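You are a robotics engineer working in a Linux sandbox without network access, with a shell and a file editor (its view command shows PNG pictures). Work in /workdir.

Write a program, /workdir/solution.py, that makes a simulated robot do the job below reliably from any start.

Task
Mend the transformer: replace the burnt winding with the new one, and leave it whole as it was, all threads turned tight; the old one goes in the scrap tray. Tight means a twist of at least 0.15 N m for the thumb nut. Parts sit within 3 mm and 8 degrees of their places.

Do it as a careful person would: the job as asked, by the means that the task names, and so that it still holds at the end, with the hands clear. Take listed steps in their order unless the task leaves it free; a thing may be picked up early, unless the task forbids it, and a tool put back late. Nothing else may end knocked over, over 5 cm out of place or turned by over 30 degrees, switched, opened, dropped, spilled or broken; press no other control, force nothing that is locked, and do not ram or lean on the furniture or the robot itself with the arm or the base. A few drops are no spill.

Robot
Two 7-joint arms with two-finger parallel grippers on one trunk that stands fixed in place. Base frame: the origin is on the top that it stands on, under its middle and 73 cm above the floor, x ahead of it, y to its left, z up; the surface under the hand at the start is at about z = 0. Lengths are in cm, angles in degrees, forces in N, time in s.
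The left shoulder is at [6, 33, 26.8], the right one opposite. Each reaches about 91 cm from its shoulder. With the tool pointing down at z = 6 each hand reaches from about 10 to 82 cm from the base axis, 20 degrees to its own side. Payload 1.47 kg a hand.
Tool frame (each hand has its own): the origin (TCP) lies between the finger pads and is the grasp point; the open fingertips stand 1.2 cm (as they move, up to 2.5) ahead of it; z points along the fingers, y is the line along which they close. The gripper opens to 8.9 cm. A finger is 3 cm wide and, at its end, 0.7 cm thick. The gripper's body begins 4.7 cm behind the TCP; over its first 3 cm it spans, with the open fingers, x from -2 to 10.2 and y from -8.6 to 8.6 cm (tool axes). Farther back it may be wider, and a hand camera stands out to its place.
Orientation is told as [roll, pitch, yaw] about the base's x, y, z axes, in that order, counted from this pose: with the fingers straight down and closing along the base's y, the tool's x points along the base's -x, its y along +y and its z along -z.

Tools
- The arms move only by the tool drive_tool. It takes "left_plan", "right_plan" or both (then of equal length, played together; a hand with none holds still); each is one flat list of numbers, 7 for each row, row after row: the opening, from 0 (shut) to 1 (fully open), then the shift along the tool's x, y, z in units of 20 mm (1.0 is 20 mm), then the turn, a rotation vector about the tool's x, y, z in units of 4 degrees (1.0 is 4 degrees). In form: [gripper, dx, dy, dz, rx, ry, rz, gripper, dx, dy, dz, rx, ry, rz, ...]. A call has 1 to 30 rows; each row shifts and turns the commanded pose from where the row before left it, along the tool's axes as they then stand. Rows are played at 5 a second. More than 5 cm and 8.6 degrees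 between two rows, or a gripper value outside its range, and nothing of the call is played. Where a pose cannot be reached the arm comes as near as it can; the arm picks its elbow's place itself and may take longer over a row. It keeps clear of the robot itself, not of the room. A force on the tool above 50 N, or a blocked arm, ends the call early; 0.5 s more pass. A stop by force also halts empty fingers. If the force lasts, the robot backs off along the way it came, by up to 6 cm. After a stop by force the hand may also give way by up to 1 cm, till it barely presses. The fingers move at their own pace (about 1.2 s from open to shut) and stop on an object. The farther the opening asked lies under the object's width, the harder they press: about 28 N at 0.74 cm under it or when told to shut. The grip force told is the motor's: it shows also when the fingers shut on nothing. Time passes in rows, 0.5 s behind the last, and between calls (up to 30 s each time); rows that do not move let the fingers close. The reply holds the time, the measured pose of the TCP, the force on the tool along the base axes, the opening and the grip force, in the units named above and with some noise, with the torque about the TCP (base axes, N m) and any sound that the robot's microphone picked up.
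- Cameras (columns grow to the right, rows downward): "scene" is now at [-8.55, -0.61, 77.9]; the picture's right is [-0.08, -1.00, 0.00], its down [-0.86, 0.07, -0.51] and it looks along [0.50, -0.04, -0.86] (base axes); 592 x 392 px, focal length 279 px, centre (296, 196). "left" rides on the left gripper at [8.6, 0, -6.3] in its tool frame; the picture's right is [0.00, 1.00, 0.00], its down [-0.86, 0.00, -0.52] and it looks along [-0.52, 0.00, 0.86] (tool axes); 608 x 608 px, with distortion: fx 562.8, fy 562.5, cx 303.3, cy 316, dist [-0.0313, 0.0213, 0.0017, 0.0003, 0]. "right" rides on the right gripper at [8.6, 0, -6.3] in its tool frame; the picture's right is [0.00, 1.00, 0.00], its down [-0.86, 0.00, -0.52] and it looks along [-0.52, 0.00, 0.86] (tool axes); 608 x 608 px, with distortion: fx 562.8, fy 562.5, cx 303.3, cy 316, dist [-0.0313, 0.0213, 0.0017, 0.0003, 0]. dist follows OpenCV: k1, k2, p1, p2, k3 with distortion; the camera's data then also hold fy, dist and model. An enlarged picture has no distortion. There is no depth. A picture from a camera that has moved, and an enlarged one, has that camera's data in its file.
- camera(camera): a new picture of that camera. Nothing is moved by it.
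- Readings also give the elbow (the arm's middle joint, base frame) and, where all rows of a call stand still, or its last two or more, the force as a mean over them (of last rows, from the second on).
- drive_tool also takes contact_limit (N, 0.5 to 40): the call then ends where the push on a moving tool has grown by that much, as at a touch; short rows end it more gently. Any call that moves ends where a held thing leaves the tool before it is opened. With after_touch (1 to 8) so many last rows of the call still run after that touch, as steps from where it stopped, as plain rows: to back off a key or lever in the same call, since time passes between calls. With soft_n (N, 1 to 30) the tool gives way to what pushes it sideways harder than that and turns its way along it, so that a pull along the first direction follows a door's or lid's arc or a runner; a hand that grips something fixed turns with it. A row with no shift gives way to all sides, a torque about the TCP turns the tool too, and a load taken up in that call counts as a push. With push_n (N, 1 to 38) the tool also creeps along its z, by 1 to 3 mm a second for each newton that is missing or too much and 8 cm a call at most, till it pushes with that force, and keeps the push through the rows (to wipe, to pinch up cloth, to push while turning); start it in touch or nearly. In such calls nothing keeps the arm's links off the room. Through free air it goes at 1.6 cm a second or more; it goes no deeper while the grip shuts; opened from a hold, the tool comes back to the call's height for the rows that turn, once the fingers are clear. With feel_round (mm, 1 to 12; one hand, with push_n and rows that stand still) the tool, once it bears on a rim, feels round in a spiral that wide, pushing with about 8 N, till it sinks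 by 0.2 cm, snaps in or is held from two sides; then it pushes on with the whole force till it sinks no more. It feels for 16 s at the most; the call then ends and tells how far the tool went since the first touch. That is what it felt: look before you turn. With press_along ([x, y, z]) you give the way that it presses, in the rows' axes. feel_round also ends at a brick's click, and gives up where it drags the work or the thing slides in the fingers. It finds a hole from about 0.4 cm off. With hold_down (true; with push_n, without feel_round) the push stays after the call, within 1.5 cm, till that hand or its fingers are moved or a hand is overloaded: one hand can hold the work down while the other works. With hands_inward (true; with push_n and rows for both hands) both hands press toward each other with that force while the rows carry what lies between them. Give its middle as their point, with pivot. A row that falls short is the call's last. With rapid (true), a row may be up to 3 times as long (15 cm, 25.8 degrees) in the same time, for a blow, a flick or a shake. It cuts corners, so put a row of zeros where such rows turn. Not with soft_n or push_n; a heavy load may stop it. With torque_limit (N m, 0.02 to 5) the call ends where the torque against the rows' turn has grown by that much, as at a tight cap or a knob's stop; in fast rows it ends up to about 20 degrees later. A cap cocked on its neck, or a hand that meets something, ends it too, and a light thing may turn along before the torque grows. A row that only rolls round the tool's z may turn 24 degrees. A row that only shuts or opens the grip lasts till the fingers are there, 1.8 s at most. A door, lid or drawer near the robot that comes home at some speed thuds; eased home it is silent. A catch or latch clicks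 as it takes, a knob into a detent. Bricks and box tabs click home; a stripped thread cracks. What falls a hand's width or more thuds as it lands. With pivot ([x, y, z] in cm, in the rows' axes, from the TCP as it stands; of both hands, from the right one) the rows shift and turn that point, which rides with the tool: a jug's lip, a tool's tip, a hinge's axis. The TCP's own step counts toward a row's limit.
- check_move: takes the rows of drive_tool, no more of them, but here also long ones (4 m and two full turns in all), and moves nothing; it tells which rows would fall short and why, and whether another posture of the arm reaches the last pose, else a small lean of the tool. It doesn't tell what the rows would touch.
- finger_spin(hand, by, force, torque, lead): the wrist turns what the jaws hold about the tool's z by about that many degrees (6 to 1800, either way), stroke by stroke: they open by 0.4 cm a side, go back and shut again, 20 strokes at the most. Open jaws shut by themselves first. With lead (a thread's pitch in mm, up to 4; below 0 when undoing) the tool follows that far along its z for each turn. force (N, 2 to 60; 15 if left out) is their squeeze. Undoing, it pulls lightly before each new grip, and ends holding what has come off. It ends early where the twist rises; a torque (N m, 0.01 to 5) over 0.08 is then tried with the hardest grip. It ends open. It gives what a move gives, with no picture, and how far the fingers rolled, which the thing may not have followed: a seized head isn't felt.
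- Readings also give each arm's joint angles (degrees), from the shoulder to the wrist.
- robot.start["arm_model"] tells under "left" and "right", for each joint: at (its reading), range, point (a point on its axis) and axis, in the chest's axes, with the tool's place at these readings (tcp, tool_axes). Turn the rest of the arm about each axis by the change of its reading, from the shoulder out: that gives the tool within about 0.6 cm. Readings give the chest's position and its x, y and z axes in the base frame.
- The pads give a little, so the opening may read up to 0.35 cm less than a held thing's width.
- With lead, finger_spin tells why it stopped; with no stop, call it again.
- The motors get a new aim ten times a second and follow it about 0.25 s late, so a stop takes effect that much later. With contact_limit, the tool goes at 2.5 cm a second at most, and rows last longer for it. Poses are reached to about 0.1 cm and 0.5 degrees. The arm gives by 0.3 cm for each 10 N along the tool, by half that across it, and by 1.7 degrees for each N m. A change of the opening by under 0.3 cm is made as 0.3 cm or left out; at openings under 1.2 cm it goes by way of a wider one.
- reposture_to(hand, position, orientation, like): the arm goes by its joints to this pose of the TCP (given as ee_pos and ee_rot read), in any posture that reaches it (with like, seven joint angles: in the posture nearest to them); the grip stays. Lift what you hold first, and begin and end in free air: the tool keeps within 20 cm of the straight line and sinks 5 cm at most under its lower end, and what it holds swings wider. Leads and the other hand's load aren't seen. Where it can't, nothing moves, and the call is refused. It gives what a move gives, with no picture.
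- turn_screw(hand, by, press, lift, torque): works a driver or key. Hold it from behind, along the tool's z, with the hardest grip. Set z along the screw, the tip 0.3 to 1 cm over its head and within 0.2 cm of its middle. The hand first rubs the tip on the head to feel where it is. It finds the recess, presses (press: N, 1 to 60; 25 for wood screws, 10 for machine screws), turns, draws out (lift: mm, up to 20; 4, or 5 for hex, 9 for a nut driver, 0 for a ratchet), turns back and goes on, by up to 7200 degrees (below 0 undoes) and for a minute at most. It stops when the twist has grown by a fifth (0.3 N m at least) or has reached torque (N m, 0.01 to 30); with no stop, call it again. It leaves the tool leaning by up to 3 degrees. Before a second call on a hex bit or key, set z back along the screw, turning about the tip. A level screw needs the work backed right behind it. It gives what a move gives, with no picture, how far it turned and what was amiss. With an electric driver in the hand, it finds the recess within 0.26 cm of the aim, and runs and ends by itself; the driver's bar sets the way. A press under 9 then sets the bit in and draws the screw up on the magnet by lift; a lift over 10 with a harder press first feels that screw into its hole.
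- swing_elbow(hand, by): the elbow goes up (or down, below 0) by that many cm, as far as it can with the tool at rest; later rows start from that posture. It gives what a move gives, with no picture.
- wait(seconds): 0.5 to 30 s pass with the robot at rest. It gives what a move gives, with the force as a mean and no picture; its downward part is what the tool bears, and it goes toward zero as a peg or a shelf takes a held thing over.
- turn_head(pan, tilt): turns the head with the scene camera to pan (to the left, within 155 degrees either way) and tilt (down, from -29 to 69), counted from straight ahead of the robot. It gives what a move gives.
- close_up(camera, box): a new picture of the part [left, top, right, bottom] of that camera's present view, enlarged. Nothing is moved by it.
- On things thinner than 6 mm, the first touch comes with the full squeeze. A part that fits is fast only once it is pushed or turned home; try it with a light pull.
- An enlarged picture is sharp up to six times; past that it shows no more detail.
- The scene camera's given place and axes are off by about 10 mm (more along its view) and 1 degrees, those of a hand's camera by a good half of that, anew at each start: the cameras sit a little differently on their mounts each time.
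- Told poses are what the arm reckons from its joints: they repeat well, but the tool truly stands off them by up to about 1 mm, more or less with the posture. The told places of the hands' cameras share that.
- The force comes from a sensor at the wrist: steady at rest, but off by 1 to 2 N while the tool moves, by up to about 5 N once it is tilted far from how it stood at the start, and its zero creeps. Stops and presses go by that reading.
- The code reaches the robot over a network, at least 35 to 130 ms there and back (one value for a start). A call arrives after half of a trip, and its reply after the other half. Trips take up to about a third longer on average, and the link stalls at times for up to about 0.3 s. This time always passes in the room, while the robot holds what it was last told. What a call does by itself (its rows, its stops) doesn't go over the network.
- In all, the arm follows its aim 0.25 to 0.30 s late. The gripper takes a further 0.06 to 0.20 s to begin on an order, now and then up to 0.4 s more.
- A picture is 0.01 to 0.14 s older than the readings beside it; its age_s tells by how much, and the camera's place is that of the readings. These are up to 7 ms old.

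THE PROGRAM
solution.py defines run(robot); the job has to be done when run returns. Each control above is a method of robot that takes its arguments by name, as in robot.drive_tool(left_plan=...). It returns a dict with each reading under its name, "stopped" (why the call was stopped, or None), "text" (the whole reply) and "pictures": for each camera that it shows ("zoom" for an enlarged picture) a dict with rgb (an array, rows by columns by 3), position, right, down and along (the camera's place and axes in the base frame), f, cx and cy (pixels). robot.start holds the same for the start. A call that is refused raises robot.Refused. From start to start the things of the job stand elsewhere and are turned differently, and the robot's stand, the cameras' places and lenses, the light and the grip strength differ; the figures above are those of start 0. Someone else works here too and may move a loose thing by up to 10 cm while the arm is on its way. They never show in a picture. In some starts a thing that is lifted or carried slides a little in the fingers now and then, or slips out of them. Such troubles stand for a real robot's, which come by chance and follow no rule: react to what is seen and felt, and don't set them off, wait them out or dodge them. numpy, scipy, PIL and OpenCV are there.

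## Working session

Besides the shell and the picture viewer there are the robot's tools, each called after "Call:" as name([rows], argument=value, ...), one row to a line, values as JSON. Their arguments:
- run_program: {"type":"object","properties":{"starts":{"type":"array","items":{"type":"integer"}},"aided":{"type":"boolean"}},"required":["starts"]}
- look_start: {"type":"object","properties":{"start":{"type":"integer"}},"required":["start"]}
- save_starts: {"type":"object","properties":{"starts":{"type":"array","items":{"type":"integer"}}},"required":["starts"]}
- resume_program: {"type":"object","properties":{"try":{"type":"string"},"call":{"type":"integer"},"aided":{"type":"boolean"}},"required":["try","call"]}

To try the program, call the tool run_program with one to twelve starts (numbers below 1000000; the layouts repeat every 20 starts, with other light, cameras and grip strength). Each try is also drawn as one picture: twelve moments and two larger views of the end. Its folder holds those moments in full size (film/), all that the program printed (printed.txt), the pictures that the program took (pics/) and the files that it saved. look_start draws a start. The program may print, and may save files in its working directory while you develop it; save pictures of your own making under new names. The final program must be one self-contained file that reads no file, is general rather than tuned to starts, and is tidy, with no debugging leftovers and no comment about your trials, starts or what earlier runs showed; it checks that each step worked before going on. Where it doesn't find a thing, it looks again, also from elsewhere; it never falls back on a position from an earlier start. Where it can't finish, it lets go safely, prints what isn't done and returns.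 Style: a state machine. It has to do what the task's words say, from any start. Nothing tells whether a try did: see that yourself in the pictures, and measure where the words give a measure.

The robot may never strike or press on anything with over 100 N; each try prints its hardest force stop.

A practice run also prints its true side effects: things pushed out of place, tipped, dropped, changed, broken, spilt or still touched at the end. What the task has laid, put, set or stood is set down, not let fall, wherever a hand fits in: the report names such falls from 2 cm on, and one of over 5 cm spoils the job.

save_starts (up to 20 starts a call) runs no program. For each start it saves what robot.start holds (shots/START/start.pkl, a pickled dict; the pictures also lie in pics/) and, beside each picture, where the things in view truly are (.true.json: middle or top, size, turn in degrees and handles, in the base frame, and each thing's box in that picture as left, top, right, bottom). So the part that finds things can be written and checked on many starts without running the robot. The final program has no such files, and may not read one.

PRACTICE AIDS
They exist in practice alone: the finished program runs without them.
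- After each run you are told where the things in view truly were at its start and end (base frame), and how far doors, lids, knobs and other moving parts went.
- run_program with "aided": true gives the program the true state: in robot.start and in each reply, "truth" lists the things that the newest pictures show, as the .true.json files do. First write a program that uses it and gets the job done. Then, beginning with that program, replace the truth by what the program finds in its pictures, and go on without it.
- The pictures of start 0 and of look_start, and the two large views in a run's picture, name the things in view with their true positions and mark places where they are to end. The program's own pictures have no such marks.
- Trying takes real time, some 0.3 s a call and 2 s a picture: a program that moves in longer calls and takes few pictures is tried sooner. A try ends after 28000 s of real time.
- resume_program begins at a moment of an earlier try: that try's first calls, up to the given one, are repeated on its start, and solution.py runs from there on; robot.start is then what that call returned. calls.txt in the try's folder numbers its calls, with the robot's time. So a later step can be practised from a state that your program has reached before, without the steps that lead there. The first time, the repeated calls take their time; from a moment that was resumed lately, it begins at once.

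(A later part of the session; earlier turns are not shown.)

```bash
cd /workdir && grep -c '^@@' runs/027_*/log.txt; grep -v check_move runs/027_start14/log.txt | grep -B14 -A40 -m1 '^!!' | sed -E 's/ J=\[[^]]*\]//; s/ M=\[[^]]*\]//' | cut -c1-280
```

```text
runs/027_start14/log.txt:0
runs/027_start16/log.txt:2
runs/027_start2/log.txt:1
runs/027_start3/log.txt:3
runs/027_start4/log.txt:1
runs/027_start5/log.txt:2
132 D {right: 1} t=199.4 p=[20.84,23.92,12.81] r=[0.1,-0.2,120.6] F=[-0.4,0.1,0.3] w=2.61 g=27.9 
133 D {right: 7} t=201.4 p=[20.77,23.98,12.83] r=[0.0,-0.1,-74.6] F=[-0.2,0.5,0.2] w=2.61 g=27.4 
134 D {right: 4} t=202.8 p=[20.77,23.98,12.83] r=[0.0,-0.1,-74.6] F=[0.1,2.0,-4.9] w=2.61 g=28.2 
135 D {right: 1} t=204.4 p=[20.77,23.98,12.83] r=[0.0,-0.1,-74.6] F=[-0.1,0.5,0.1] w=3.86 g=0.0 
136 D {right: 7} t=206.3 p=[20.8,23.94,13.07] r=[-0.1,0.0,120.1] F=[-0.4,0.1,0.3] w=3.86 g=0.1 
137 D {right: 2} t=207.3 p=[20.84,23.94,12.87] r=[-0.2,0.1,120.4] F=[-0.1,0.2,0.5] w=3.86 g=0.1 
138 D {right: 1} t=208.7 p=[20.82,23.93,12.89] r=[-0.1,0.1,120.3] F=[-0.8,-0.3,0.8] w=2.54 g=28.0 
139 D {right: 7} t=210.7 p=[20.78,24.01,12.94] r=[-0.1,0.2,-74.3] F=[0.2,2.9,1.7] w=2.54 g=27.8 
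140 D {right: 4} t=212.1 p=[20.78,24.01,12.94] r=[-0.1,0.1,-74.4] F=[0.5,3.5,-2.3] w=2.54 g=27.6 
141 D {right: 3} t=213.3 p=[20.79,23.46,13.71] r=[-0.5,-0.8,-74.6] F=[0.4,-2.5,-14.5] w=2.54 g=28.0 
== set_down second thumb nut call=141 real=154
   # best 0.2s [23.01,3.00,2.79] [-119.97,-0.11,-0.13] w 2.55 play 1.3 cost 25 wrist 5 room 2.00
143 D {right: 15} t=214.9 p=[21.06,21.13,16.78] r=[0.1,0.0,-80.4] F=[-0.2,0.0,0.3] w=0.0 g=23.0 stopped in row 4 (right hand): the held thing left the tool; the commanded pose is now the measured one
144 wait {seconds: 1.5} t=217.0 p=[21.07,21.13,16.78] r=[0.1,-0.1,-80.4] F=[-0.3,0.4,0.5] w=0.0 g=22.8 
!! setback the second thumb nut slipped out
== recover second thumb nut call=144 real=156
145 D {right: 1} t=218.3 p=[21.07,21.13,16.78] r=[0.1,-0.1,-80.4] F=[-0.3,0.3,0.5] w=3.28 g=0.1 
146 D {right: 2} t=219.3 p=[21.06,21.08,17.3] r=[0.1,-0.1,-80.4] F=[-0.2,0.2,0.2] w=3.28 g=0.1 
== search second thumb nut call=146 real=157
148 D {right: 27} t=225.4 p=[18.25,20.14,34.47] r=[0.0,7.8,19.2] F=[0.4,0.4,0.0] w=8.89 g=0.0 
149 camera v019_search
151 D {right: 19} t=230.1 p=[19.62,23.73,34.41] r=[-0.2,8.2,-60.3] F=[-0.2,0.2,0.2] w=8.89 g=0.0 
152 camera v020_search
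154 D {right: 21} t=235.1 p=[23.72,22.59,34.38] r=[-0.1,7.9,-150.4] F=[-0.7,0.4,0.4] w=8.89 g=0.1 
155 camera v021_search
157 D {right: 19} t=239.8 p=[22.94,18.85,34.43] r=[0.1,8.3,129.4] F=[-0.6,0.6,0.2] w=8.89 g=0.1 
158 camera v022_search
   # candidates second thumb nut 6.3s [0.86, 0.86, 0.86, 0.86, 0.86, 0.86] ['second thumb nut mid=[20.78,24.82,10.81] yaw=24.2 lean=1.5 TRUE [20.8, 24.8, 10.8] yaw=-30.0 tilt=0 err=[-0.02,0.02,0.01]']
== pick second thumb nut call=158 real=171
   # best 0.1s [20.80,24.76,13.15] [-155.80,-0.00,-1.49] w 2.55 play 1.3 cost 28 wrist 51 room 2.00
160 D {right: 22} t=252.2 p=[20.89,24.71,15.09] r=[-1.4,0.0,-156.0] F=[-0.1,0.6,0.4] w=3.82 g=0.0 
161 camera v023_pick
   # confirm True [0.91] second thumb nut mid=[20.83,24.77,10.83] yaw=26.5 lean=1.4 TRUE [20.8, 24.8, 10.8] yaw=-30.0 tilt=0 err=[0.03,-0.03,0.03]
162 D {right: 2} t=253.5 p=[20.9,24.72,15.25] r=[-1.5,0.1,-156.0] F=[0.1,0.5,0.3] w=3.82 g=0.1 
163 D {right: 5, contact_limit: 6} t=255.0 p=[20.86,24.73,13.13] r=[-1.4,0.1,-156.0] F=[0.0,0.3,0.2] w=3.82 g=0.1 
164 D {right: 1} t=256.4 p=[20.83,24.77,13.14] r=[-1.5,0.1,-155.5] F=[-0.7,2.6,0.4] w=2.61 g=27.6 
165 D {right: 9, contact_limit: 10} t=257.9 p=[20.81,24.71,13.26] r=[-1.3,0.0,-155.6] F=[-0.1,4.5,-6.7] w=2.57 g=27.6 stopped in row 4 (right hand): the force on the tool changed by as much as was asked; the commanded pose now lies on the row's line, as far along as the tool got
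166 D {right: 1, contact_limit: 6} t=258.7 p=[20.82,24.75,13.22] r=[-1.3,0.0,-155.6] F=[-0.5,1.1,-4.1] w=2.57 g=27.5 
167 D {right: 1} t=260.1 p=[20.82,24.76,13.23] r=[-1.3,0.0,-155.6] F=[0.0,0.2,0.2] w=3.86 g=0.0 
!! setback the second thumb nut is caught
== recover second thumb nut call=167 real=179
168 D {right: 2} t=261.1 p=[20.8,24.72,14.67] r=[-1.6,0.1,-155.6] F=[-0.2,0.5,0.0] w=3.86 g=0.1 
== search second thumb nut call=168 real=179
170 D {right: 22} t=266.2 p=[22.74,22.5,34.52] r=[-0.1,8.2,130.8] F=[-0.3,0.5,0.3] w=8.85 g=0.0 
171 camera v024_search
173 D {right: 19} t=270.8 p=[23.44,26.29,34.42] r=[-0.2,7.7,-149.5] F=[-0.8,0.4,0.5] w=8.85 g=0.3 
174 camera v025_search
176 D {right: 21} t=275.9 p=[19.34,27.32,34.46] r=[0.4,8.1,-59.9] F=[-0.1,0.4,0.3] w=8.85 g=0.0 
177 camera v026_search
   # candidates second thumb nut 4.1s [0.82, 0.81, 0.81, 0.81, 0.81, 0.81] ['second thumb nut mid=[20.76,24.79,10.80] yaw=71.0 lean=2.5 TRUE [20.8, 24.8, 10.8] yaw=-29.0 tilt=0 err=[-0.04,-0.01,0.00]']
== pick second thumb nut call=178 real=190
   # best 0.2s [20.84,24.78,12.89] [-94.03,-0.00,-2.41] w 2.55 play 1.3 cost 23 wrist -10 room 1.48
180 D {right: 16} t=285.0 p=[20.88,24.77,14.85] r=[-2.5,0.0,-94.4] F=[-0.5,0.1,0.1] w=3.82 g=0.0 
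181 camera v027_pick
   # confirm True [0.85] second thumb nut mid=[20.82,24.75,10.83] yaw=70.6 lean=2.3 TRUE [20.8, 24.8, 10.8] yaw=-29.0 tilt=0 err=[0.02,-0.05,0.03]
```

```bash
cd /workdir && grep -v check_move runs/027_start16/log.txt | grep -B60 -A22 -m1 'not get tight' | sed -E 's/ J=\[[^]]*\]//; s/ r=\[[^]]*\]//' | cut -c1-250 | tail -86
```

```text
411 D {right: 16} t=615.0 p=[30.64,-12.9,14.98] F=[-0.1,0.0,-0.6] M=[-0.01,-0.01,0.01] w=3.82 g=0.1 
412 camera v049_screw_down
   # confirm True [0.74] transformer mid=[30.61,-6.99,5.36] yaw=-91.1 lean=0.0 TRUE [30.6, -7.1, 5.3] yaw=-91.0 tilt=0 err=[0.01,0.11,0.06]
   # seated [0.74, 0.94] first thumb nut mid=[30.47,-12.99,10.91] yaw=-90.9 lean=0.0 TRUE [30.6, -13.1, 10.8] yaw=97.0 tilt=0 err=[-0.13,0.11,0.11]
413 D {right: 2} t=616.5 p=[30.47,-12.92,15.0] F=[0.0,0.2,-0.6] M=[-0.02,0.01,0.02] w=3.82 g=0.0 
414 D {right: 5, contact_limit: 6} t=618.1 p=[30.46,-12.97,13.07] F=[-0.2,0.1,-0.7] M=[-0.02,-0.03,0.02] w=3.82 g=0.0 
415 D {right: 1} t=619.3 p=[30.43,-13.03,13.05] F=[-0.6,-2.4,-0.2] M=[-0.07,-0.04,-0.01] w=2.54 g=28.0 
416 D {right: 12, torque_limit: 0.06} t=623.6 p=[30.46,-13.2,12.97] F=[3.1,-4.5,-0.6] M=[-0.03,-0.06,0.02] w=2.54 g=27.9 
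417 D {right: 1} t=625.2 p=[30.46,-13.2,12.96] F=[0.0,0.0,-0.6] M=[0.0,0.0,0.01] w=3.82 g=0.1 
418 D {right: 12} t=628.2 p=[30.44,-12.96,12.99] F=[-0.1,0.0,-0.6] M=[0.01,-0.02,0.01] w=3.82 g=0.0 
419 D {right: 2} t=629.3 p=[30.48,-13.06,13.0] F=[-0.2,0.0,-0.6] M=[0.0,-0.04,0.01] w=3.82 g=0.0 
420 D {right: 1} t=630.7 p=[30.47,-13.08,13.0] F=[-0.3,-1.3,-0.4] M=[-0.01,-0.04,0.0] w=2.54 g=27.9 
421 D {right: 12, torque_limit: 0.06} t=635.7 p=[30.47,-13.07,12.93] F=[-0.5,-0.1,-0.4] M=[0.0,-0.05,0.02] w=2.54 g=27.8 
422 D {right: 1} t=637.0 p=[30.47,-13.07,12.93] F=[-0.2,-0.1,-0.6] M=[0.02,-0.04,0.01] w=3.82 g=0.0 
423 D {right: 12} t=640.0 p=[30.5,-13.01,12.91] F=[-0.5,-0.4,-0.6] M=[0.06,-0.06,0.0] w=3.82 g=0.1 
424 D {right: 2} t=641.2 p=[30.48,-13.01,12.82] F=[-0.2,-0.1,-0.7] M=[0.01,-0.03,0.0] w=3.82 g=0.0 
425 D {right: 1} t=642.6 p=[30.49,-13.07,12.9] F=[-0.4,-2.6,0.0] M=[-0.04,-0.01,-0.01] w=2.54 g=28.3 
426 D {right: 12, torque_limit: 0.06} t=648.1 p=[30.48,-13.06,12.82] F=[0.1,-4.6,0.7] M=[-0.04,-0.03,0.03] w=2.54 g=27.7 
427 D {right: 1} t=649.8 p=[30.48,-13.06,12.82] F=[-0.1,-0.1,-0.4] M=[0.01,-0.02,0.01] w=3.82 g=0.1 
428 D {right: 12} t=652.8 p=[30.45,-13.01,12.86] F=[-0.2,-0.1,-0.5] M=[0.0,-0.03,0.01] w=3.82 g=0.1 
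429 D {right: 2} t=653.8 p=[30.44,-12.98,12.86] F=[-0.2,0.0,-0.5] M=[0.0,-0.03,0.01] w=3.82 g=0.0 
430 D {right: 1} t=655.3 p=[30.44,-13.05,12.71] F=[-0.2,-2.8,-0.1] M=[-0.04,-0.03,0.01] w=2.54 g=27.9 
431 D {right: 12, torque_limit: 0.06} t=659.9 p=[30.48,-13.09,12.66] F=[-0.4,-4.0,-0.6] M=[-0.01,-0.06,0.02] w=2.54 g=27.8 
432 D {right: 1} t=661.1 p=[30.48,-13.02,12.8] F=[-0.3,-0.1,-0.5] M=[0.0,-0.04,0.01] w=3.82 g=0.1 
433 D {right: 12} t=664.3 p=[30.43,-13.03,12.79] F=[-0.3,0.0,-0.5] M=[-0.01,-0.05,0.01] w=3.82 g=0.1 
434 D {right: 2} t=665.4 p=[30.51,-12.92,12.67] F=[-0.2,0.0,-0.5] M=[0.0,-0.03,0.01] w=3.82 g=0.0 
435 D {right: 1} t=666.8 p=[30.47,-13.06,12.66] F=[-0.1,-3.9,0.4] M=[-0.06,0.0,0.0] w=2.54 g=27.3 
436 D {right: 12, torque_limit: 0.06} t=672.0 p=[30.5,-13.08,12.58] F=[0.3,0.2,-0.6] M=[-0.09,0.11,-0.02] w=2.54 g=28.0 stopped in row 12 (right hand): the torque grew by the amount asked; the commanded pose is now the measured one
437 D {right: 1} t=673.2 p=[30.5,-13.08,12.57] F=[-0.3,0.1,-0.6] M=[-0.02,-0.03,0.0] w=3.82 g=0.1 
438 D {right: 11} t=676.0 p=[30.48,-13.05,12.59] F=[-0.2,0.1,-0.6] M=[-0.01,-0.02,0.0] w=3.82 g=0.0 
439 D {right: 2} t=677.1 p=[30.45,-13.08,12.48] F=[-0.3,0.0,-0.5] M=[-0.02,-0.02,0.0] w=3.82 g=0.0 
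440 finger_spin {hand: right, by: 60, force: 45, torque: 0.3, lead: 1.0} t=683.9 p=[30.45,-13.08,12.46] F=[-0.1,0.2,-0.5] M=[-0.04,-0.01,0.0] w=3.86 g=0.1 fingers rolled: 60.0 | strokes: 1
441 D {right: 1} t=684.7 p=[30.45,-13.08,12.46] F=[-0.2,0.0,-0.5] M=[-0.01,-0.02,0.0] w=3.86 g=0.0 
442 D {right: 3} t=686.0 p=[30.44,-13.05,12.47] F=[-0.2,0.0,-0.7] M=[0.0,-0.03,0.02] w=3.86 g=0.0 
443 D {right: 2} t=687.0 p=[30.48,-12.96,12.47] F=[-0.2,0.0,-0.5] M=[-0.02,-0.03,0.01] w=3.86 g=0.0 
444 finger_spin {hand: right, by: 60, force: 45, torque: 0.3, lead: 1.0} t=693.5 p=[30.47,-13.07,12.51] F=[-0.1,0.0,-0.6] M=[-0.01,0.0,0.02] w=3.86 g=0.1 fingers rolled: 60.0 | strokes: 1
445 D {right: 1} t=694.3 p=[30.47,-13.07,12.51] F=[-0.2,-0.1,-0.4] M=[0.01,-0.01,0.01] w=3.86 g=0.1 
446 D {right: 3} t=695.5 p=[30.49,-13.09,12.48] F=[-0.1,0.1,-0.4] M=[-0.04,0.01,0.01] w=3.86 g=0.2 
447 D {right: 2} t=696.6 p=[30.42,-12.99,12.48] F=[-0.2,0.1,-0.5] M=[-0.03,-0.02,0.01] w=3.86 g=0.1 
448 finger_spin {hand: right, by: 60, force: 45, torque: 0.3, lead: 1.0} t=703.4 p=[30.45,-13.05,12.44] F=[-0.1,0.1,-0.5] M=[-0.04,-0.01,0.0] w=3.86 g=0.1 fingers rolled: 60.0 | strokes: 1
449 D {right: 1} t=704.2 p=[30.45,-13.05,12.44] F=[-0.1,-0.1,-0.5] M=[-0.01,-0.01,0.0] w=3.86 g=0.0 
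450 D {right: 3} t=705.4 p=[30.46,-13.05,12.45] F=[-0.3,0.0,-0.4] M=[-0.01,-0.04,0.02] w=3.86 g=0.0 
451 D {right: 2} t=706.5 p=[30.47,-13.05,12.46] F=[-0.2,0.1,-0.4] M=[-0.02,-0.02,0.02] w=3.86 g=0.0 
452 finger_spin {hand: right, by: 60, force: 45, torque: 0.3, lead: 1.0} t=713.3 p=[30.49,-13.05,12.49] F=[-0.2,-0.2,-0.5] M=[0.0,-0.01,0.01] w=3.86 g=0.0 fingers rolled: 60.0 | strokes: 1
453 D {right: 1} t=714.1 p=[30.49,-13.05,12.48] F=[-0.3,0.0,-0.4] M=[-0.01,-0.02,0.01] w=3.86 g=0.1 
454 D {right: 3} t=715.3 p=[30.45,-13.01,12.49] F=[-0.2,0.0,-0.5] M=[-0.01,-0.03,0.0] w=3.86 g=0.1 
455 D {right: 2} t=716.4 p=[30.46,-13.01,12.49] F=[-0.2,0.0,-0.5] M=[-0.01,-0.03,0.0] w=3.86 g=0.1 
456 finger_spin {hand: right, by: 60, force: 45, torque: 0.3, lead: 1.0} t=723.2 p=[30.46,-13.07,12.46] F=[-0.3,0.2,-0.5] M=[-0.04,-0.04,0.02] w=3.86 g=0.0 fingers rolled: 60.0 | strokes: 1
457 D {right: 1} t=724.0 p=[30.46,-13.07,12.46] F=[-0.2,0.1,-0.5] M=[-0.02,-0.03,0.02] w=3.86 g=0.0 
458 D {right: 3} t=725.2 p=[30.45,-13.05,12.47] F=[-0.1,0.1,-0.7] M=[-0.01,-0.02,0.01] w=3.86 g=0.0 
459 D {right: 2} t=726.3 p=[30.46,-13.06,12.48] F=[-0.2,0.1,-0.6] M=[-0.01,-0.03,0.01] w=3.86 g=0.1 
460 finger_spin {hand: right, by: 60, force: 45, torque: 0.3, lead: 1.0} t=733.1 p=[30.47,-13.06,12.45] F=[-0.2,-0.1,-0.4] M=[0.0,-0.04,0.01] w=3.86 g=0.1 fingers rolled: 60.0 | strokes: 1
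461 D {right: 1} t=733.9 p=[30.47,-13.06,12.45] F=[-0.2,-0.1,-0.5] M=[0.01,-0.04,0.01] w=3.86 g=0.1 
462 D {right: 3} t=735.1 p=[30.43,-13.03,12.45] F=[-0.3,0.1,-0.3] M=[-0.01,-0.05,0.01] w=3.86 g=0.0 
463 D {right: 2} t=736.2 p=[30.43,-13.03,12.44] F=[-0.4,0.1,-0.4] M=[0.0,-0.05,0.01] w=3.86 g=0.1 
464 finger_spin {hand: right, by: 60, force: 45, torque: 0.3, lead: 1.0} t=743.0 p=[30.46,-13.05,12.53] F=[-0.3,0.0,-0.6] M=[-0.01,-0.05,0.0] w=3.86 g=0.1 fingers rolled: 60.0 | strokes: 1
465 D {right: 1} t=743.8 p=[30.46,-13.05,12.53] F=[-0.5,0.0,-0.6] M=[-0.02,-0.08,-0.01] w=3.86 g=0.1 
466 D {right: 3} t=745.0 p=[30.44,-13.02,12.53] F=[-0.3,0.1,-0.5] M=[-0.03,-0.04,0.01] w=3.86 g=0.0 
467 D {right: 2} t=746.1 p=[30.44,-13.02,12.53] F=[-0.3,0.0,-0.6] M=[-0.02,-0.04,0.01] w=3.86 g=0.0 
468 finger_spin {hand: right, by: 60, force: 45, torque: 0.3, lead: 1.0} t=752.9 p=[30.46,-13.05,12.49] F=[-0.2,0.1,-0.5] M=[-0.02,-0.03,0.01] w=3.86 g=0.0 fingers rolled: 60.0 | strokes: 1
!! setback the first thumb nut does not get tight
== recover first thumb nut call=468 real=422
469 D {right: 3} t=754.1 p=[30.46,-13.03,14.34] F=[-0.1,0.2,-0.6] M=[-0.04,-0.01,0.01] w=3.86 g=0.0 
== screw_down first thumb nut call=469 real=422
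   # span (-120, 120)
   # best 0.0s [30.49,-12.99,12.47] [-20.75,-0.00,0.00] w 2.55 play 1.3 cost 0 wrist -120 room 1.63
490 D {right: 13} t=759.8 p=[30.55,-13.0,14.78] F=[-0.3,0.0,-0.5] M=[-0.01,-0.04,0.01] w=3.86 g=0.0 
491 camera v050_screw_down
   # confirm True [0.73] transformer mid=[30.54,-7.01,5.33] yaw=-91.5 lean=0.0 TRUE [30.6, -7.1, 5.3] yaw=-91.0 tilt=0 err=[-0.06,0.09,0.03]
   # seated [0.73, 0.94] first thumb nut mid=[30.38,-13.01,10.35] yaw=-91.5 lean=0.0 TRUE [30.5, -13.1, 10.3] yaw=77.0 tilt=0 err=[-0.12,0.09,0.05]
492 D {right: 2} t=761.2 p=[30.38,-13.02,14.79] F=[-0.2,0.0,-0.5] M=[-0.02,-0.02,0.03] w=3.86 g=0.1 
493 D {right: 5, contact_limit: 6} t=762.9 p=[30.4,-12.98,12.4] F=[-0.3,0.1,-0.3] M=[-0.01,-0.04,0.02] w=3.86 g=0.2 
494 D {right: 1} t=764.3 p=[30.38,-13.01,12.4] F=[-0.9,-1.6,-0.3] M=[-0.06,-0.02,-0.01] w=2.57 g=27.8 
495 D {right: 10, torque_limit: 0.06} t=765.9 p=[30.48,-13.04,12.38] F=[-1.0,-0.4,0.8] M=[0.01,-0.08,-0.02] w=2.54 g=28.1 stopped in row 6 (right hand): the torque grew by the amount asked; the commanded pose is now the measured one
496 D {right: 1} t=767.1 p=[30.48,-13.04,12.38] F=[-0.2,0.2,-0.4] M=[-0.02,-0.03,0.02] w=3.82 g=0.0 
497 D {right: 4} t=768.6 p=[30.5,-13.06,12.41] F=[-0.1,0.0,-0.5] M=[-0.01,-0.02,0.01] w=3.82 g=0.1 
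498 D {right: 2} t=769.6 p=[30.41,-12.99,12.38] F=[-0.2,0.1,-0.6] M=[-0.04,-0.02,0.02] w=3.82 g=0.1 
499 finger_spin {hand: right, by: 60, force: 45, torque: 0.3, lead: 1.0} t=783.2 p=[30.45,-13.06,12.42] F=[-0.2,0.1,-0.4] M=[-0.01,-0.02,0.01] w=3.82 g=0.0 fingers rolled: 20.0 | strokes: 2 | stopped: the twist at the wrist rose to the torque asked f
500 D {right: 3} t=784.4 p=[30.43,-13.09,14.4] F=[-0.1,0.2,-0.4] M=[-0.03,-0.02,0.01] w=3.82 g=0.1 
== pick second thumb nut call=500 real=438
   # best 0.1s [19.03,-6.96,2.79] [-36.08,-0.00,0.00] w 2.55 play 1.3 cost 19 wrist -80 room 2.00
502 D {right: 11} t=787.5 p=[19.06,-6.87,7.46] F=[0.1,0.1,-0.3] M=[-0.02,0.02,0.01] w=3.82 g=0.1 
503 camera v051_pick
```

```bash
cd /workdir && grep -v check_move runs/027_start16/log.txt | awk '/setback the second thumb nut slipped/{n++} n>=1' | grep -v 'camera v.*search' | sed -E 's/ M=\[[^]]*\]//; s/the commanded pose.*//' | cut -c1-230 | head -120
```

```text
!! setback the second thumb nut slipped out
== recover second thumb nut call=529 real=445
530 D {right: 1} t=802.0 p=[23.46,-4.74,14.79] r=[-0.1,0.2,-24.2] F=[-0.3,0.0,-0.3] w=3.28 g=0.1 J=[50,-21,8,151,4,49,-101] 
531 D {right: 2} t=803.0 p=[23.44,-4.76,15.3] r=[-0.1,0.2,-24.2] F=[-0.1,0.2,-0.6] w=3.28 g=0.1 J=[50,-21,8,151,4,50,-101] 
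== search second thumb nut call=531 real=446
533 D {right: 14} t=806.6 p=[20.51,-4.94,34.42] r=[-0.3,8.0,3.1] F=[-0.2,0.1,-0.5] w=8.89 g=0.1 J=[56,-28,1,123,7,89,-126] 
536 D {right: 19} t=811.3 p=[22.79,-1.84,34.44] r=[-0.2,8.1,-76.7] F=[-0.3,0.2,-0.4] w=8.89 g=0.2 J=[40,-30,14,126,13,78,-54] 
539 D {right: 21} t=816.4 p=[26.32,-4.04,34.4] r=[-0.2,8.1,-166.5] F=[-0.1,0.2,-0.4] w=8.89 g=0.0 J=[16,-36,31,126,14,78,27] 
542 D {right: 19} t=821.1 p=[24.62,-7.44,34.44] r=[-0.2,8.1,113.3] F=[0.1,0.2,-0.2] w=8.89 g=0.1 J=[-7,-45,43,122,21,94,95] 
   # candidates second thumb nut 1.4s [0.87, 0.87, 0.86, 0.81, 0.81, 0.81] ['second thumb nut mid=[25.60,15.29,0.70] yaw=-105.1 lean=180.0 TRUE [25.6, 15.2, 0.7] yaw=103.0 tilt=180 err=[0.00,0.09,0.00]']
545 D {right: 12} t=825.8 p=[27.19,12.79,34.47] r=[-0.1,8.0,122.7] F=[0.0,0.3,-0.3] w=8.89 g=0.1 J=[-51,-29,99,85,20,93,106] 
548 D {right: 19} t=830.5 p=[28.42,16.44,34.4] r=[0.1,7.9,-157.3] F=[-0.1,0.2,-0.5] w=8.89 g=0.1 J=[-56,-17,114,90,11,77,35] 
551 D {right: 21} t=835.6 p=[24.48,18.02,34.36] r=[0.0,8.0,-67.0] F=[0.0,0.1,-0.1] w=8.89 g=0.2 J=[-66,-12,127,90,17,78,-54] 
554 D {right: 19} t=840.3 p=[22.7,14.61,34.4] r=[0.0,7.8,13.0] F=[-0.2,0.1,-0.4] w=8.89 g=0.1 J=[-73,-13,134,86,15,91,-132] 
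   # candidates second thumb nut 1.5s [0.8, 0.8, 0.8, 0.75, 0.74, 0.74] ['second thumb nut mid=[25.61,15.24,0.70] yaw=31.4 lean=180.0 TRUE [25.6, 15.2, 0.7] yaw=103.0 tilt=180 err=[0.01,0.04,0.00]']
== pick second thumb nut call=555 real=461
   # best 1.5s [25.61,15.24,2.64] [-58.60,-0.00,0.00] w 2.55 play 1.3 cost 26 wrist -54 room 2.00
558 D {right: 24} t=849.9 p=[25.59,15.22,7.2] r=[-0.3,0.1,-58.5] F=[-0.2,0.3,-0.3] w=3.86 g=0.0 J=[-73,-29,138,115,27,46,-72] 
559 camera v060_pick
   # confirm True [0.78] second thumb nut mid=[25.57,15.29,0.75] yaw=34.1 lean=179.9 TRUE [25.6, 15.2, 0.7] yaw=103.0 tilt=180 err=[-0.03,0.09,0.05]
560 D {right: 2} t=851.2 p=[25.5,15.27,7.32] r=[-0.3,0.2,-58.5] F=[-0.2,0.0,-0.3] w=3.86 g=0.0 J=[-73,-29,138,115,27,47,-72] 
561 D {right: 10, contact_limit: 6} t=853.9 p=[25.51,15.3,2.68] r=[0.3,-0.2,-58.5] F=[-0.2,0.2,-0.2] w=3.86 g=0.0 J=[-75,-34,141,115,32,41,-75] 
562 D {right: 1} t=855.3 p=[25.53,15.3,2.72] r=[0.3,-0.2,-58.5] F=[-0.1,0.1,0.1] w=2.54 g=27.6 J=[-75,-34,141,115,32,41,-75] 
563 D {right: 8, contact_limit: 10} t=857.5 p=[25.47,15.31,6.73] r=[0.3,-0.2,-58.5] F=[-0.2,0.2,-0.8] w=2.54 g=27.9 J=[-73,-29,138,115,27,45,-72] 
564 D {right: 2} t=858.5 p=[25.46,15.29,7.22] r=[0.3,-0.2,-58.5] F=[-0.1,0.1,-0.8] w=2.54 g=27.6 J=[-72,-29,138,115,26,46,-71] 
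== set_down second thumb nut call=564 real=468
   # best 0.2s [33.00,13.00,2.64] [-121.47,0.07,0.01] w 2.55 play 1.3 cost 630 wrist 1 room 2.00
566 D {right: 16} t=862.6 p=[33.03,12.95,7.28] r=[-0.1,0.1,-121.5] F=[-0.2,0.1,-0.6] w=2.54 g=27.4 J=[-73,-37,126,111,38,52,-24] 
567 camera v061_set_down
   # grip True [0.76, 0.8] in_hand [-0.07,-0.12,1.33] tilt [-0.33,-0.10] second thumb nut mid=[32.89,12.96,5.25] yaw=-31.5 lean=179.7 TRUE [33.0, 12.9, 5.2] yaw=41.0 tilt=180 err=[-0.11,0.06,0.05]
568 D {right: 2} t=864.0 p=[33.17,13.0,7.37] r=[-0.1,0.1,-121.5] F=[-0.2,0.3,-0.7] w=2.54 g=27.6 J=[-73,-37,126,111,38,52,-24] 
569 D {right: 14, contact_limit: 3} t=867.2 p=[33.17,12.97,2.76] r=[0.0,0.5,-121.5] F=[-0.3,0.1,0.0] w=2.54 g=27.8 J=[-76,-41,132,111,42,46,-27] stopped in row 13 (right hand): the force on the tool changed by as much as was asked
   # touch second thumb nut above 0.03
570 D {right: 1} t=868.5 p=[33.17,12.97,2.76] r=[0.0,0.5,-121.5] F=[-0.2,0.1,-0.2] w=3.82 g=0.1 J=[-76,-41,132,111,42,46,-27] 
571 D {right: 4} t=869.9 p=[33.11,12.94,7.0] r=[0.0,0.5,-121.5] F=[-0.2,0.1,-0.6] w=3.82 g=0.1 J=[-73,-37,127,111,38,51,-25] 
== search second thumb nut call=571 real=474
573 D {right: 30} t=876.7 p=[34.25,10.37,34.43] r=[0.0,8.2,114.4] F=[0.0,0.3,-0.5] w=8.89 g=0.0 J=[-63,-42,89,80,34,99,98] 
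574 D {right: 2} t=877.7 p=[34.26,10.36,34.44] r=[0.0,8.2,114.4] F=[0.0,0.2,-0.4] w=8.89 g=0.1 J=[-63,-42,89,80,34,99,98] 
577 D {right: 19} t=882.4 p=[35.85,13.67,34.45] r=[0.0,8.2,-165.5] F=[-0.1,0.1,-0.3] w=8.89 g=0.1 J=[-61,-28,102,86,23,81,28] 
580 D {right: 21} t=887.7 p=[32.3,15.87,34.45] r=[-0.2,8.0,-75.4] F=[-0.1,0.3,-0.4] w=8.89 g=0.1 J=[-73,-18,122,86,22,81,-57] 
583 D {right: 19} t=892.4 p=[30.08,12.75,34.42] r=[0.3,8.1,4.3] F=[-0.1,0.4,-0.5] w=8.89 g=0.0 J=[-82,-16,133,82,18,92,-133] 
   # candidates second thumb nut 1.6s [0.8, 0.79, 0.79, 0.76, 0.76, 0.76] ['second thumb nut mid=[33.04,12.92,0.70] yaw=39.0 lean=180.0 TRUE [33.1, 12.9, 0.7] yaw=41.0 tilt=180 err=[-0.06,0.02,0.00]']
== pick second thumb nut call=584 real=482
   # best 1.5s [33.04,12.92,2.64] [-51.02,-0.00,0.00] w 2.55 play 1.3 cost 26 wrist -69 room 2.00
586 D {right: 21} t=901.4 p=[33.0,12.9,7.2] r=[0.0,-0.3,-50.6] F=[-0.2,0.0,-0.2] w=3.86 g=0.0 J=[-80,-32,136,112,30,48,-90] 
587 camera v066_pick
   # confirm True [0.74] second thumb nut mid=[33.03,12.95,0.70] yaw=40.8 lean=179.9 TRUE [33.1, 12.9, 0.7] yaw=41.0 tilt=180 err=[-0.07,0.05,-0.00]
588 D {right: 2} t=902.6 p=[32.99,12.88,7.21] r=[-0.1,0.3,-51.1] F=[-0.3,0.1,-0.5] w=3.86 g=0.2 J=[-80,-32,136,112,30,48,-90] 
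589 D {right: 10, contact_limit: 6} t=905.3 p=[32.96,12.89,2.65] r=[-0.1,-0.2,-51.1] F=[-0.3,0.1,-0.3] w=3.86 g=0.0 J=[-82,-37,139,112,35,44,-92] 
590 D {right: 1} t=906.9 p=[32.96,12.89,2.65] r=[-0.1,-0.2,-51.1] F=[-0.1,0.4,-0.2] w=2.61 g=28.0 J=[-82,-37,139,112,35,44,-92] 
@@ drop ('second thumb nut', True)
591 D {right: 7, contact_limit: 10} t=908.9 p=[33.01,12.92,5.73] r=[-0.1,-0.2,-51.2] F=[-0.2,0.1,-0.4] w=3.59 g=0.1 J=[-80,-34,136,112,32,47,-91] 
592 D {right: 2} t=909.9 p=[33.01,12.92,5.71] r=[-0.1,-0.2,-51.2] F=[-0.2,0.1,-0.4] w=3.59 g=0.1 J=[-80,-34,136,112,32,47,-91] 
593 D {right: 1} t=911.4 p=[33.01,12.92,5.7] r=[-0.1,-0.2,-51.2] F=[-0.2,0.0,-0.3] w=0.0 g=22.8 J=[-80,-34,136,112,32,47,-91] 
594 wait {seconds: 1.5} t=913.5 p=[33.01,12.92,5.7] r=[-0.1,-0.2,-51.2] F=[-0.2,0.0,-0.4] w=0.0 g=22.8 J=[-80,-34,136,112,32,47,-91] 
!! setback the second thumb nut slipped out
== recover second thumb nut call=594 real=489
595 D {right: 1} t=914.9 p=[33.01,12.92,5.71] r=[-0.1,-0.2,-51.2] F=[-0.2,0.1,-0.4] w=3.28 g=0.0 J=[-80,-34,136,112,32,47,-91] 
596 D {right: 2} t=915.9 p=[33.0,12.94,7.08] r=[-0.1,-0.2,-51.2] F=[-0.4,0.1,-0.3] w=3.28 g=0.1 J=[-79,-33,135,112,31,49,-90] 
== search second thumb nut call=596 real=490
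598 D {right: 21} t=920.9 p=[30.02,12.64,34.46] r=[-0.1,8.1,4.7] F=[-0.2,0.1,-0.4] w=8.85 g=0.0 J=[-82,-17,132,82,18,93,-134] 
601 D {right: 19} t=925.6 p=[32.25,15.82,34.44] r=[-0.1,8.0,-75.5] F=[-0.4,0.1,-0.3] w=8.85 g=0.0 J=[-72,-18,121,86,22,80,-56] 
604 D {right: 21} t=930.7 p=[35.88,13.63,34.45] r=[-0.4,8.2,-165.2] F=[-0.2,0.4,-0.3] w=8.85 g=0.1 J=[-61,-27,102,86,23,80,27] 
607 D {right: 19} t=935.4 p=[34.25,10.27,34.48] r=[-0.2,8.2,114.6] F=[-0.2,0.4,-0.3] w=8.85 g=0.0 J=[-62,-41,89,80,34,98,98] 
   # candidates second thumb nut 1.6s [0.8, 0.8, 0.8, 0.74, 0.73, 0.73] ['second thumb nut mid=[33.16,13.08,0.70] yaw=-145.1 lean=180.0 TRUE [33.2, 13.0, 0.7] yaw=42.0 tilt=180 err=[-0.04,0.08,0.00]']
== pick second thumb nut call=608 real=498
   # best 1.5s [33.16,13.08,2.64] [124.91,-0.00,0.00] w 2.55 play 1.3 cost 26 wrist 115 room 2.00
610 D {right: 14} t=943.0 p=[33.13,13.0,7.18] r=[0.1,0.0,124.6] F=[-0.5,0.3,-0.3] w=3.82 g=0.0 J=[-63,-52,110,109,56,63,80] 
611 camera v071_pick
   # confirm True [0.75] second thumb nut mid=[33.19,13.09,0.72] yaw=-143.8 lean=179.9 TRUE [33.2, 13.0, 0.7] yaw=42.0 tilt=180 err=[-0.01,0.09,0.02]
612 D {right: 2} t=944.3 p=[33.19,13.09,7.22] r=[0.1,0.0,125.1] F=[-0.4,0.3,-0.2] w=3.82 g=0.1 J=[-63,-52,110,108,56,63,79] 
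613 D {right: 10, contact_limit: 6} t=946.9 p=[33.16,13.08,2.62] r=[0.1,0.0,125.1] F=[-0.4,0.3,-0.3] w=3.82 g=0.0 J=[-65,-56,115,109,60,59,77] 
614 D {right: 1} t=948.4 p=[33.14,13.06,2.6] r=[0.1,0.0,124.8] F=[-0.3,0.3,-0.3] w=2.57 g=28.4 J=[-65,-56,115,109,60,59,78] 
615 D {right: 11, contact_limit: 10} t=950.6 p=[33.16,13.08,6.62] r=[0.0,0.0,124.8] F=[-0.3,0.2,-0.4] w=0.0 g=13.3 J=[-63,-52,111,108,57,63,79] stopped in row 9 (right hand): the held thing left the tool; 
616 wait {seconds: 1.5} t=952.7 p=[33.16,13.08,6.62] r=[0.1,0.0,124.8] F=[-0.3,0.4,-0.4] w=0.0 g=21.0 J=[-63,-52,111,108,56,63,79] 
!! setback the second thumb nut slipped out
== recover second thumb nut call=616 real=504
617 D {right: 1} t=954.1 p=[33.16,13.08,6.62] r=[0.1,0.0,124.8] F=[-0.5,0.4,-0.4] w=3.28 g=0.1 J=[-63,-52,111,108,56,63,79] 
618 D {right: 2} t=955.1 p=[33.16,13.07,7.17] r=[0.1,0.0,124.8] F=[-0.5,0.3,-0.5] w=3.28 g=0.0 J=[-63,-52,110,108,56,63,79] 
== search second thumb nut call=618 real=504
620 D {right: 14} t=958.7 p=[34.39,10.34,34.41] r=[0.1,7.8,114.6] F=[-0.4,0.3,-0.5] w=8.89 g=0.2 J=[-63,-41,90,80,34,99,98] 
623 D {right: 19} t=963.4 p=[36.04,13.87,34.47] r=[0.1,8.0,-165.5] F=[-0.4,0.3,-0.5] w=8.89 g=0.1 J=[-62,-28,103,85,23,81,27] 
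626 D {right: 21} t=968.5 p=[32.43,15.99,34.42] r=[0.1,7.9,-75.4] F=[-0.6,0.1,-0.5] w=8.89 g=0.1 J=[-73,-18,121,85,22,81,-57] 
629 D {right: 19} t=973.2 p=[30.19,12.82,34.45] r=[0.3,8.1,4.6] F=[-0.3,0.4,-0.4] w=8.89 g=0.1 J=[-82,-17,132,82,19,92,-134] 
   # candidates second thumb nut 1.7s [0.81, 0.8, 0.8, 0.75, 0.75, 0.75] ['second thumb nut mid=[32.73,14.99,0.70] yaw=87.2 lean=180.0 TRUE [32.8, 15.0, 0.7] yaw=-48.0 tilt=180 err=[-0.07,-0.01,0.00]']
== pick second thumb nut call=630 real=512
   # best 1.6s [32.73,14.99,2.64] [-2.75,-0.00,0.00] w 2.55 play 1.3 cost 26 wrist -116 room 2.00
632 D {right: 13} t=980.8 p=[32.73,14.97,7.11] r=[-0.1,-0.2,-2.6] F=[-0.5,0.3,-0.2] w=3.86 g=0.1 J=[-84,-33,140,108,27,49,-135] 
633 camera v076_pick
   # confirm True [0.77] second thumb nut mid=[32.67,15.02,0.76] yaw=88.1 lean=179.9 TRUE [32.8, 15.0, 0.7] yaw=-48.0 tilt=180 err=[-0.13,0.02,0.06]
634 D {right: 2} t=982.0 p=[32.64,15.04,7.26] r=[-0.1,-0.2,-3.0] F=[-0.3,0.2,-0.5] w=3.86 g=0.1 J=[-84,-33,140,108,27,49,-134] 
635 D {right: 10, contact_limit: 6} t=984.7 p=[32.67,15.03,2.7] r=[0.1,0.3,-3.0] F=[-0.4,0.4,-0.2] w=3.86 g=0.0 J=[-86,-38,144,108,32,44,-137] 
636 D {right: 1} t=986.1 p=[32.66,15.02,2.68] r=[0.1,0.3,-3.0] F=[-0.4,0.4,-0.3] w=2.54 g=27.9 J=[-86,-38,144,108,32,44,-137] 
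637 D {right: 8, contact_limit: 10} t=988.3 p=[32.71,14.98,6.69] r=[0.1,0.3,-3.0] F=[-0.5,0.3,-0.8] w=2.54 g=27.9 J=[-84,-34,140,108,29,49,-135] 
638 D {right: 2} t=989.3 p=[32.7,14.96,7.25] r=[0.1,0.3,-3.0] F=[-0.3,0.2,-0.8] w=2.54 g=28.3 J=[-83,-33,140,108,28,49,-135] 
== set_down second thumb nut call=638 real=519
   # best 0.2s [33.00,13.00,2.64] [-121.47,0.06,0.03] w 2.55 play 1.3 cost 630 wrist 1 room 2.00
640 D {right: 26} t=995.5 p=[33.0,13.04,7.24] r=[0.1,0.1,-121.1] F=[-0.6,0.4,-0.9] w=2.54 g=27.8 J=[-67,-43,118,110,46,56,-30] 
641 camera v077_set_down
   # grip True [0.77, 0.8] in_hand [-0.13,-0.10,1.29] tilt [-0.76,-0.11] second thumb nut mid=[32.85,12.98,5.25] yaw=-31.1 lean=179.3 TRUE [32.9, 12.9, 5.3] yaw=-166.0 tilt=180 err=[-0.05,0.08,-0.05]
642 D {right: 2} t=996.8 p=[33.16,12.99,7.29] r=[0.1,0.6,-121.6] F=[-0.5,0.5,-0.9] w=2.54 g=28.4 J=[-67,-43,118,110,46,56,-29] 
643 D {right: 14, contact_limit: 3} t=1000.0 p=[33.24,13.02,2.67] r=[0.1,0.6,-121.6] F=[-0.4,0.4,-0.4] w=2.54 g=28.0 J=[-71,-47,124,110,51,51,-32] stopped in row 13 (right hand): the force on the tool changed by as much as was ask
   # touch second thumb nut above -0.02
644 D {right: 1} t=1001.3 p=[33.24,13.01,2.67] r=[0.1,0.6,-121.6] F=[-0.5,0.2,-0.4] w=3.82 g=0.1 J=[-71,-47,124,110,51,51,-32] 
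645 D {right: 4} t=1002.7 p=[33.2,13.06,7.08] r=[0.1,0.8,-121.5] F=[-0.4,0.4,-0.5] w=3.82 g=0.0 J=[-67,-43,119,110,46,55,-29] 
== search second thumb nut call=645 real=525
647 D {right: 30} t=1009.5 p=[34.35,10.27,34.41] r=[-0.1,8.2,114.6] F=[-0.4,0.4,-0.5] w=8.89 g=0.1 J=[-64,-50,82,79,43,104,93] 
648 D {right: 2} t=1010.5 p=[34.35,10.27,34.41] r=[-0.1,8.1,114.6] F=[-0.5,0.5,-0.5] w=8.89 g=0.0 J=[-64,-50,82,79,43,104,93] 
651 D {right: 19} t=1015.2 p=[35.91,13.73,34.4] r=[0.1,8.0,-165.8] F=[-0.4,0.3,-0.4] w=8.89 g=0.1 J=[-60,-37,93,85,34,85,21] 
654 D {right: 21} t=1020.3 p=[32.34,15.84,34.44] r=[-0.1,8.3,-75.4] F=[-0.4,0.2,-0.6] w=8.89 g=0.1 J=[-66,-22,112,85,28,82,-60] 
657 D {right: 19} t=1025.0 p=[30.14,12.73,34.42] r=[-0.1,7.8,4.4] F=[-0.4,0.5,-0.6] w=8.89 g=0.1 J=[-77,-18,126,82,20,93,-135] 
   # candidates second thumb nut 1.5s [0.8, 0.8, 0.79, 0.75, 0.75, 0.75] ['second thumb nut mid=[33.11,12.95,0.70] yaw=29.2 lean=180.0']
== pick second thumb nut call=658 real=533
   # best 1.5s [33.11,12.95,2.64] [-60.82,-0.00,0.00] w 2.55 play 1.3 cost 26 wrist -60 room 2.00
660 D {right: 22} t=1034.4 p=[33.06,12.92,7.23] r=[-0.2,0.0,-60.7] F=[-0.6,0.6,-0.2] w=3.86 g=0.1 J=[-73,-37,127,111,38,52,-85] 
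661 camera v082_pick
   # confirm True [0.78] second thumb nut mid=[33.06,13.00,0.74] yaw=30.3 lean=179.9
662 D {right: 2} t=1035.6 p=[33.04,13.08,7.22] r=[-0.1,0.0,-60.7] F=[-0.4,0.2,-0.3] w=3.86 g=0.1 J=[-73,-37,127,110,38,52,-85] 
663 D {right: 10, contact_limit: 6} t=1038.3 p=[33.06,13.01,2.66] r=[-0.2,0.0,-60.7] F=[-0.3,0.3,-0.3] w=3.86 g=0.0 J=[-77,-41,132,111,42,47,-87] 
664 D {right: 1} t=1039.7 p=[33.07,13.0,2.67] r=[-0.2,0.0,-60.7] F=[-0.4,0.3,-0.1] w=2.54 g=27.7 J=[-77,-41,132,111,42,47,-87] 
```

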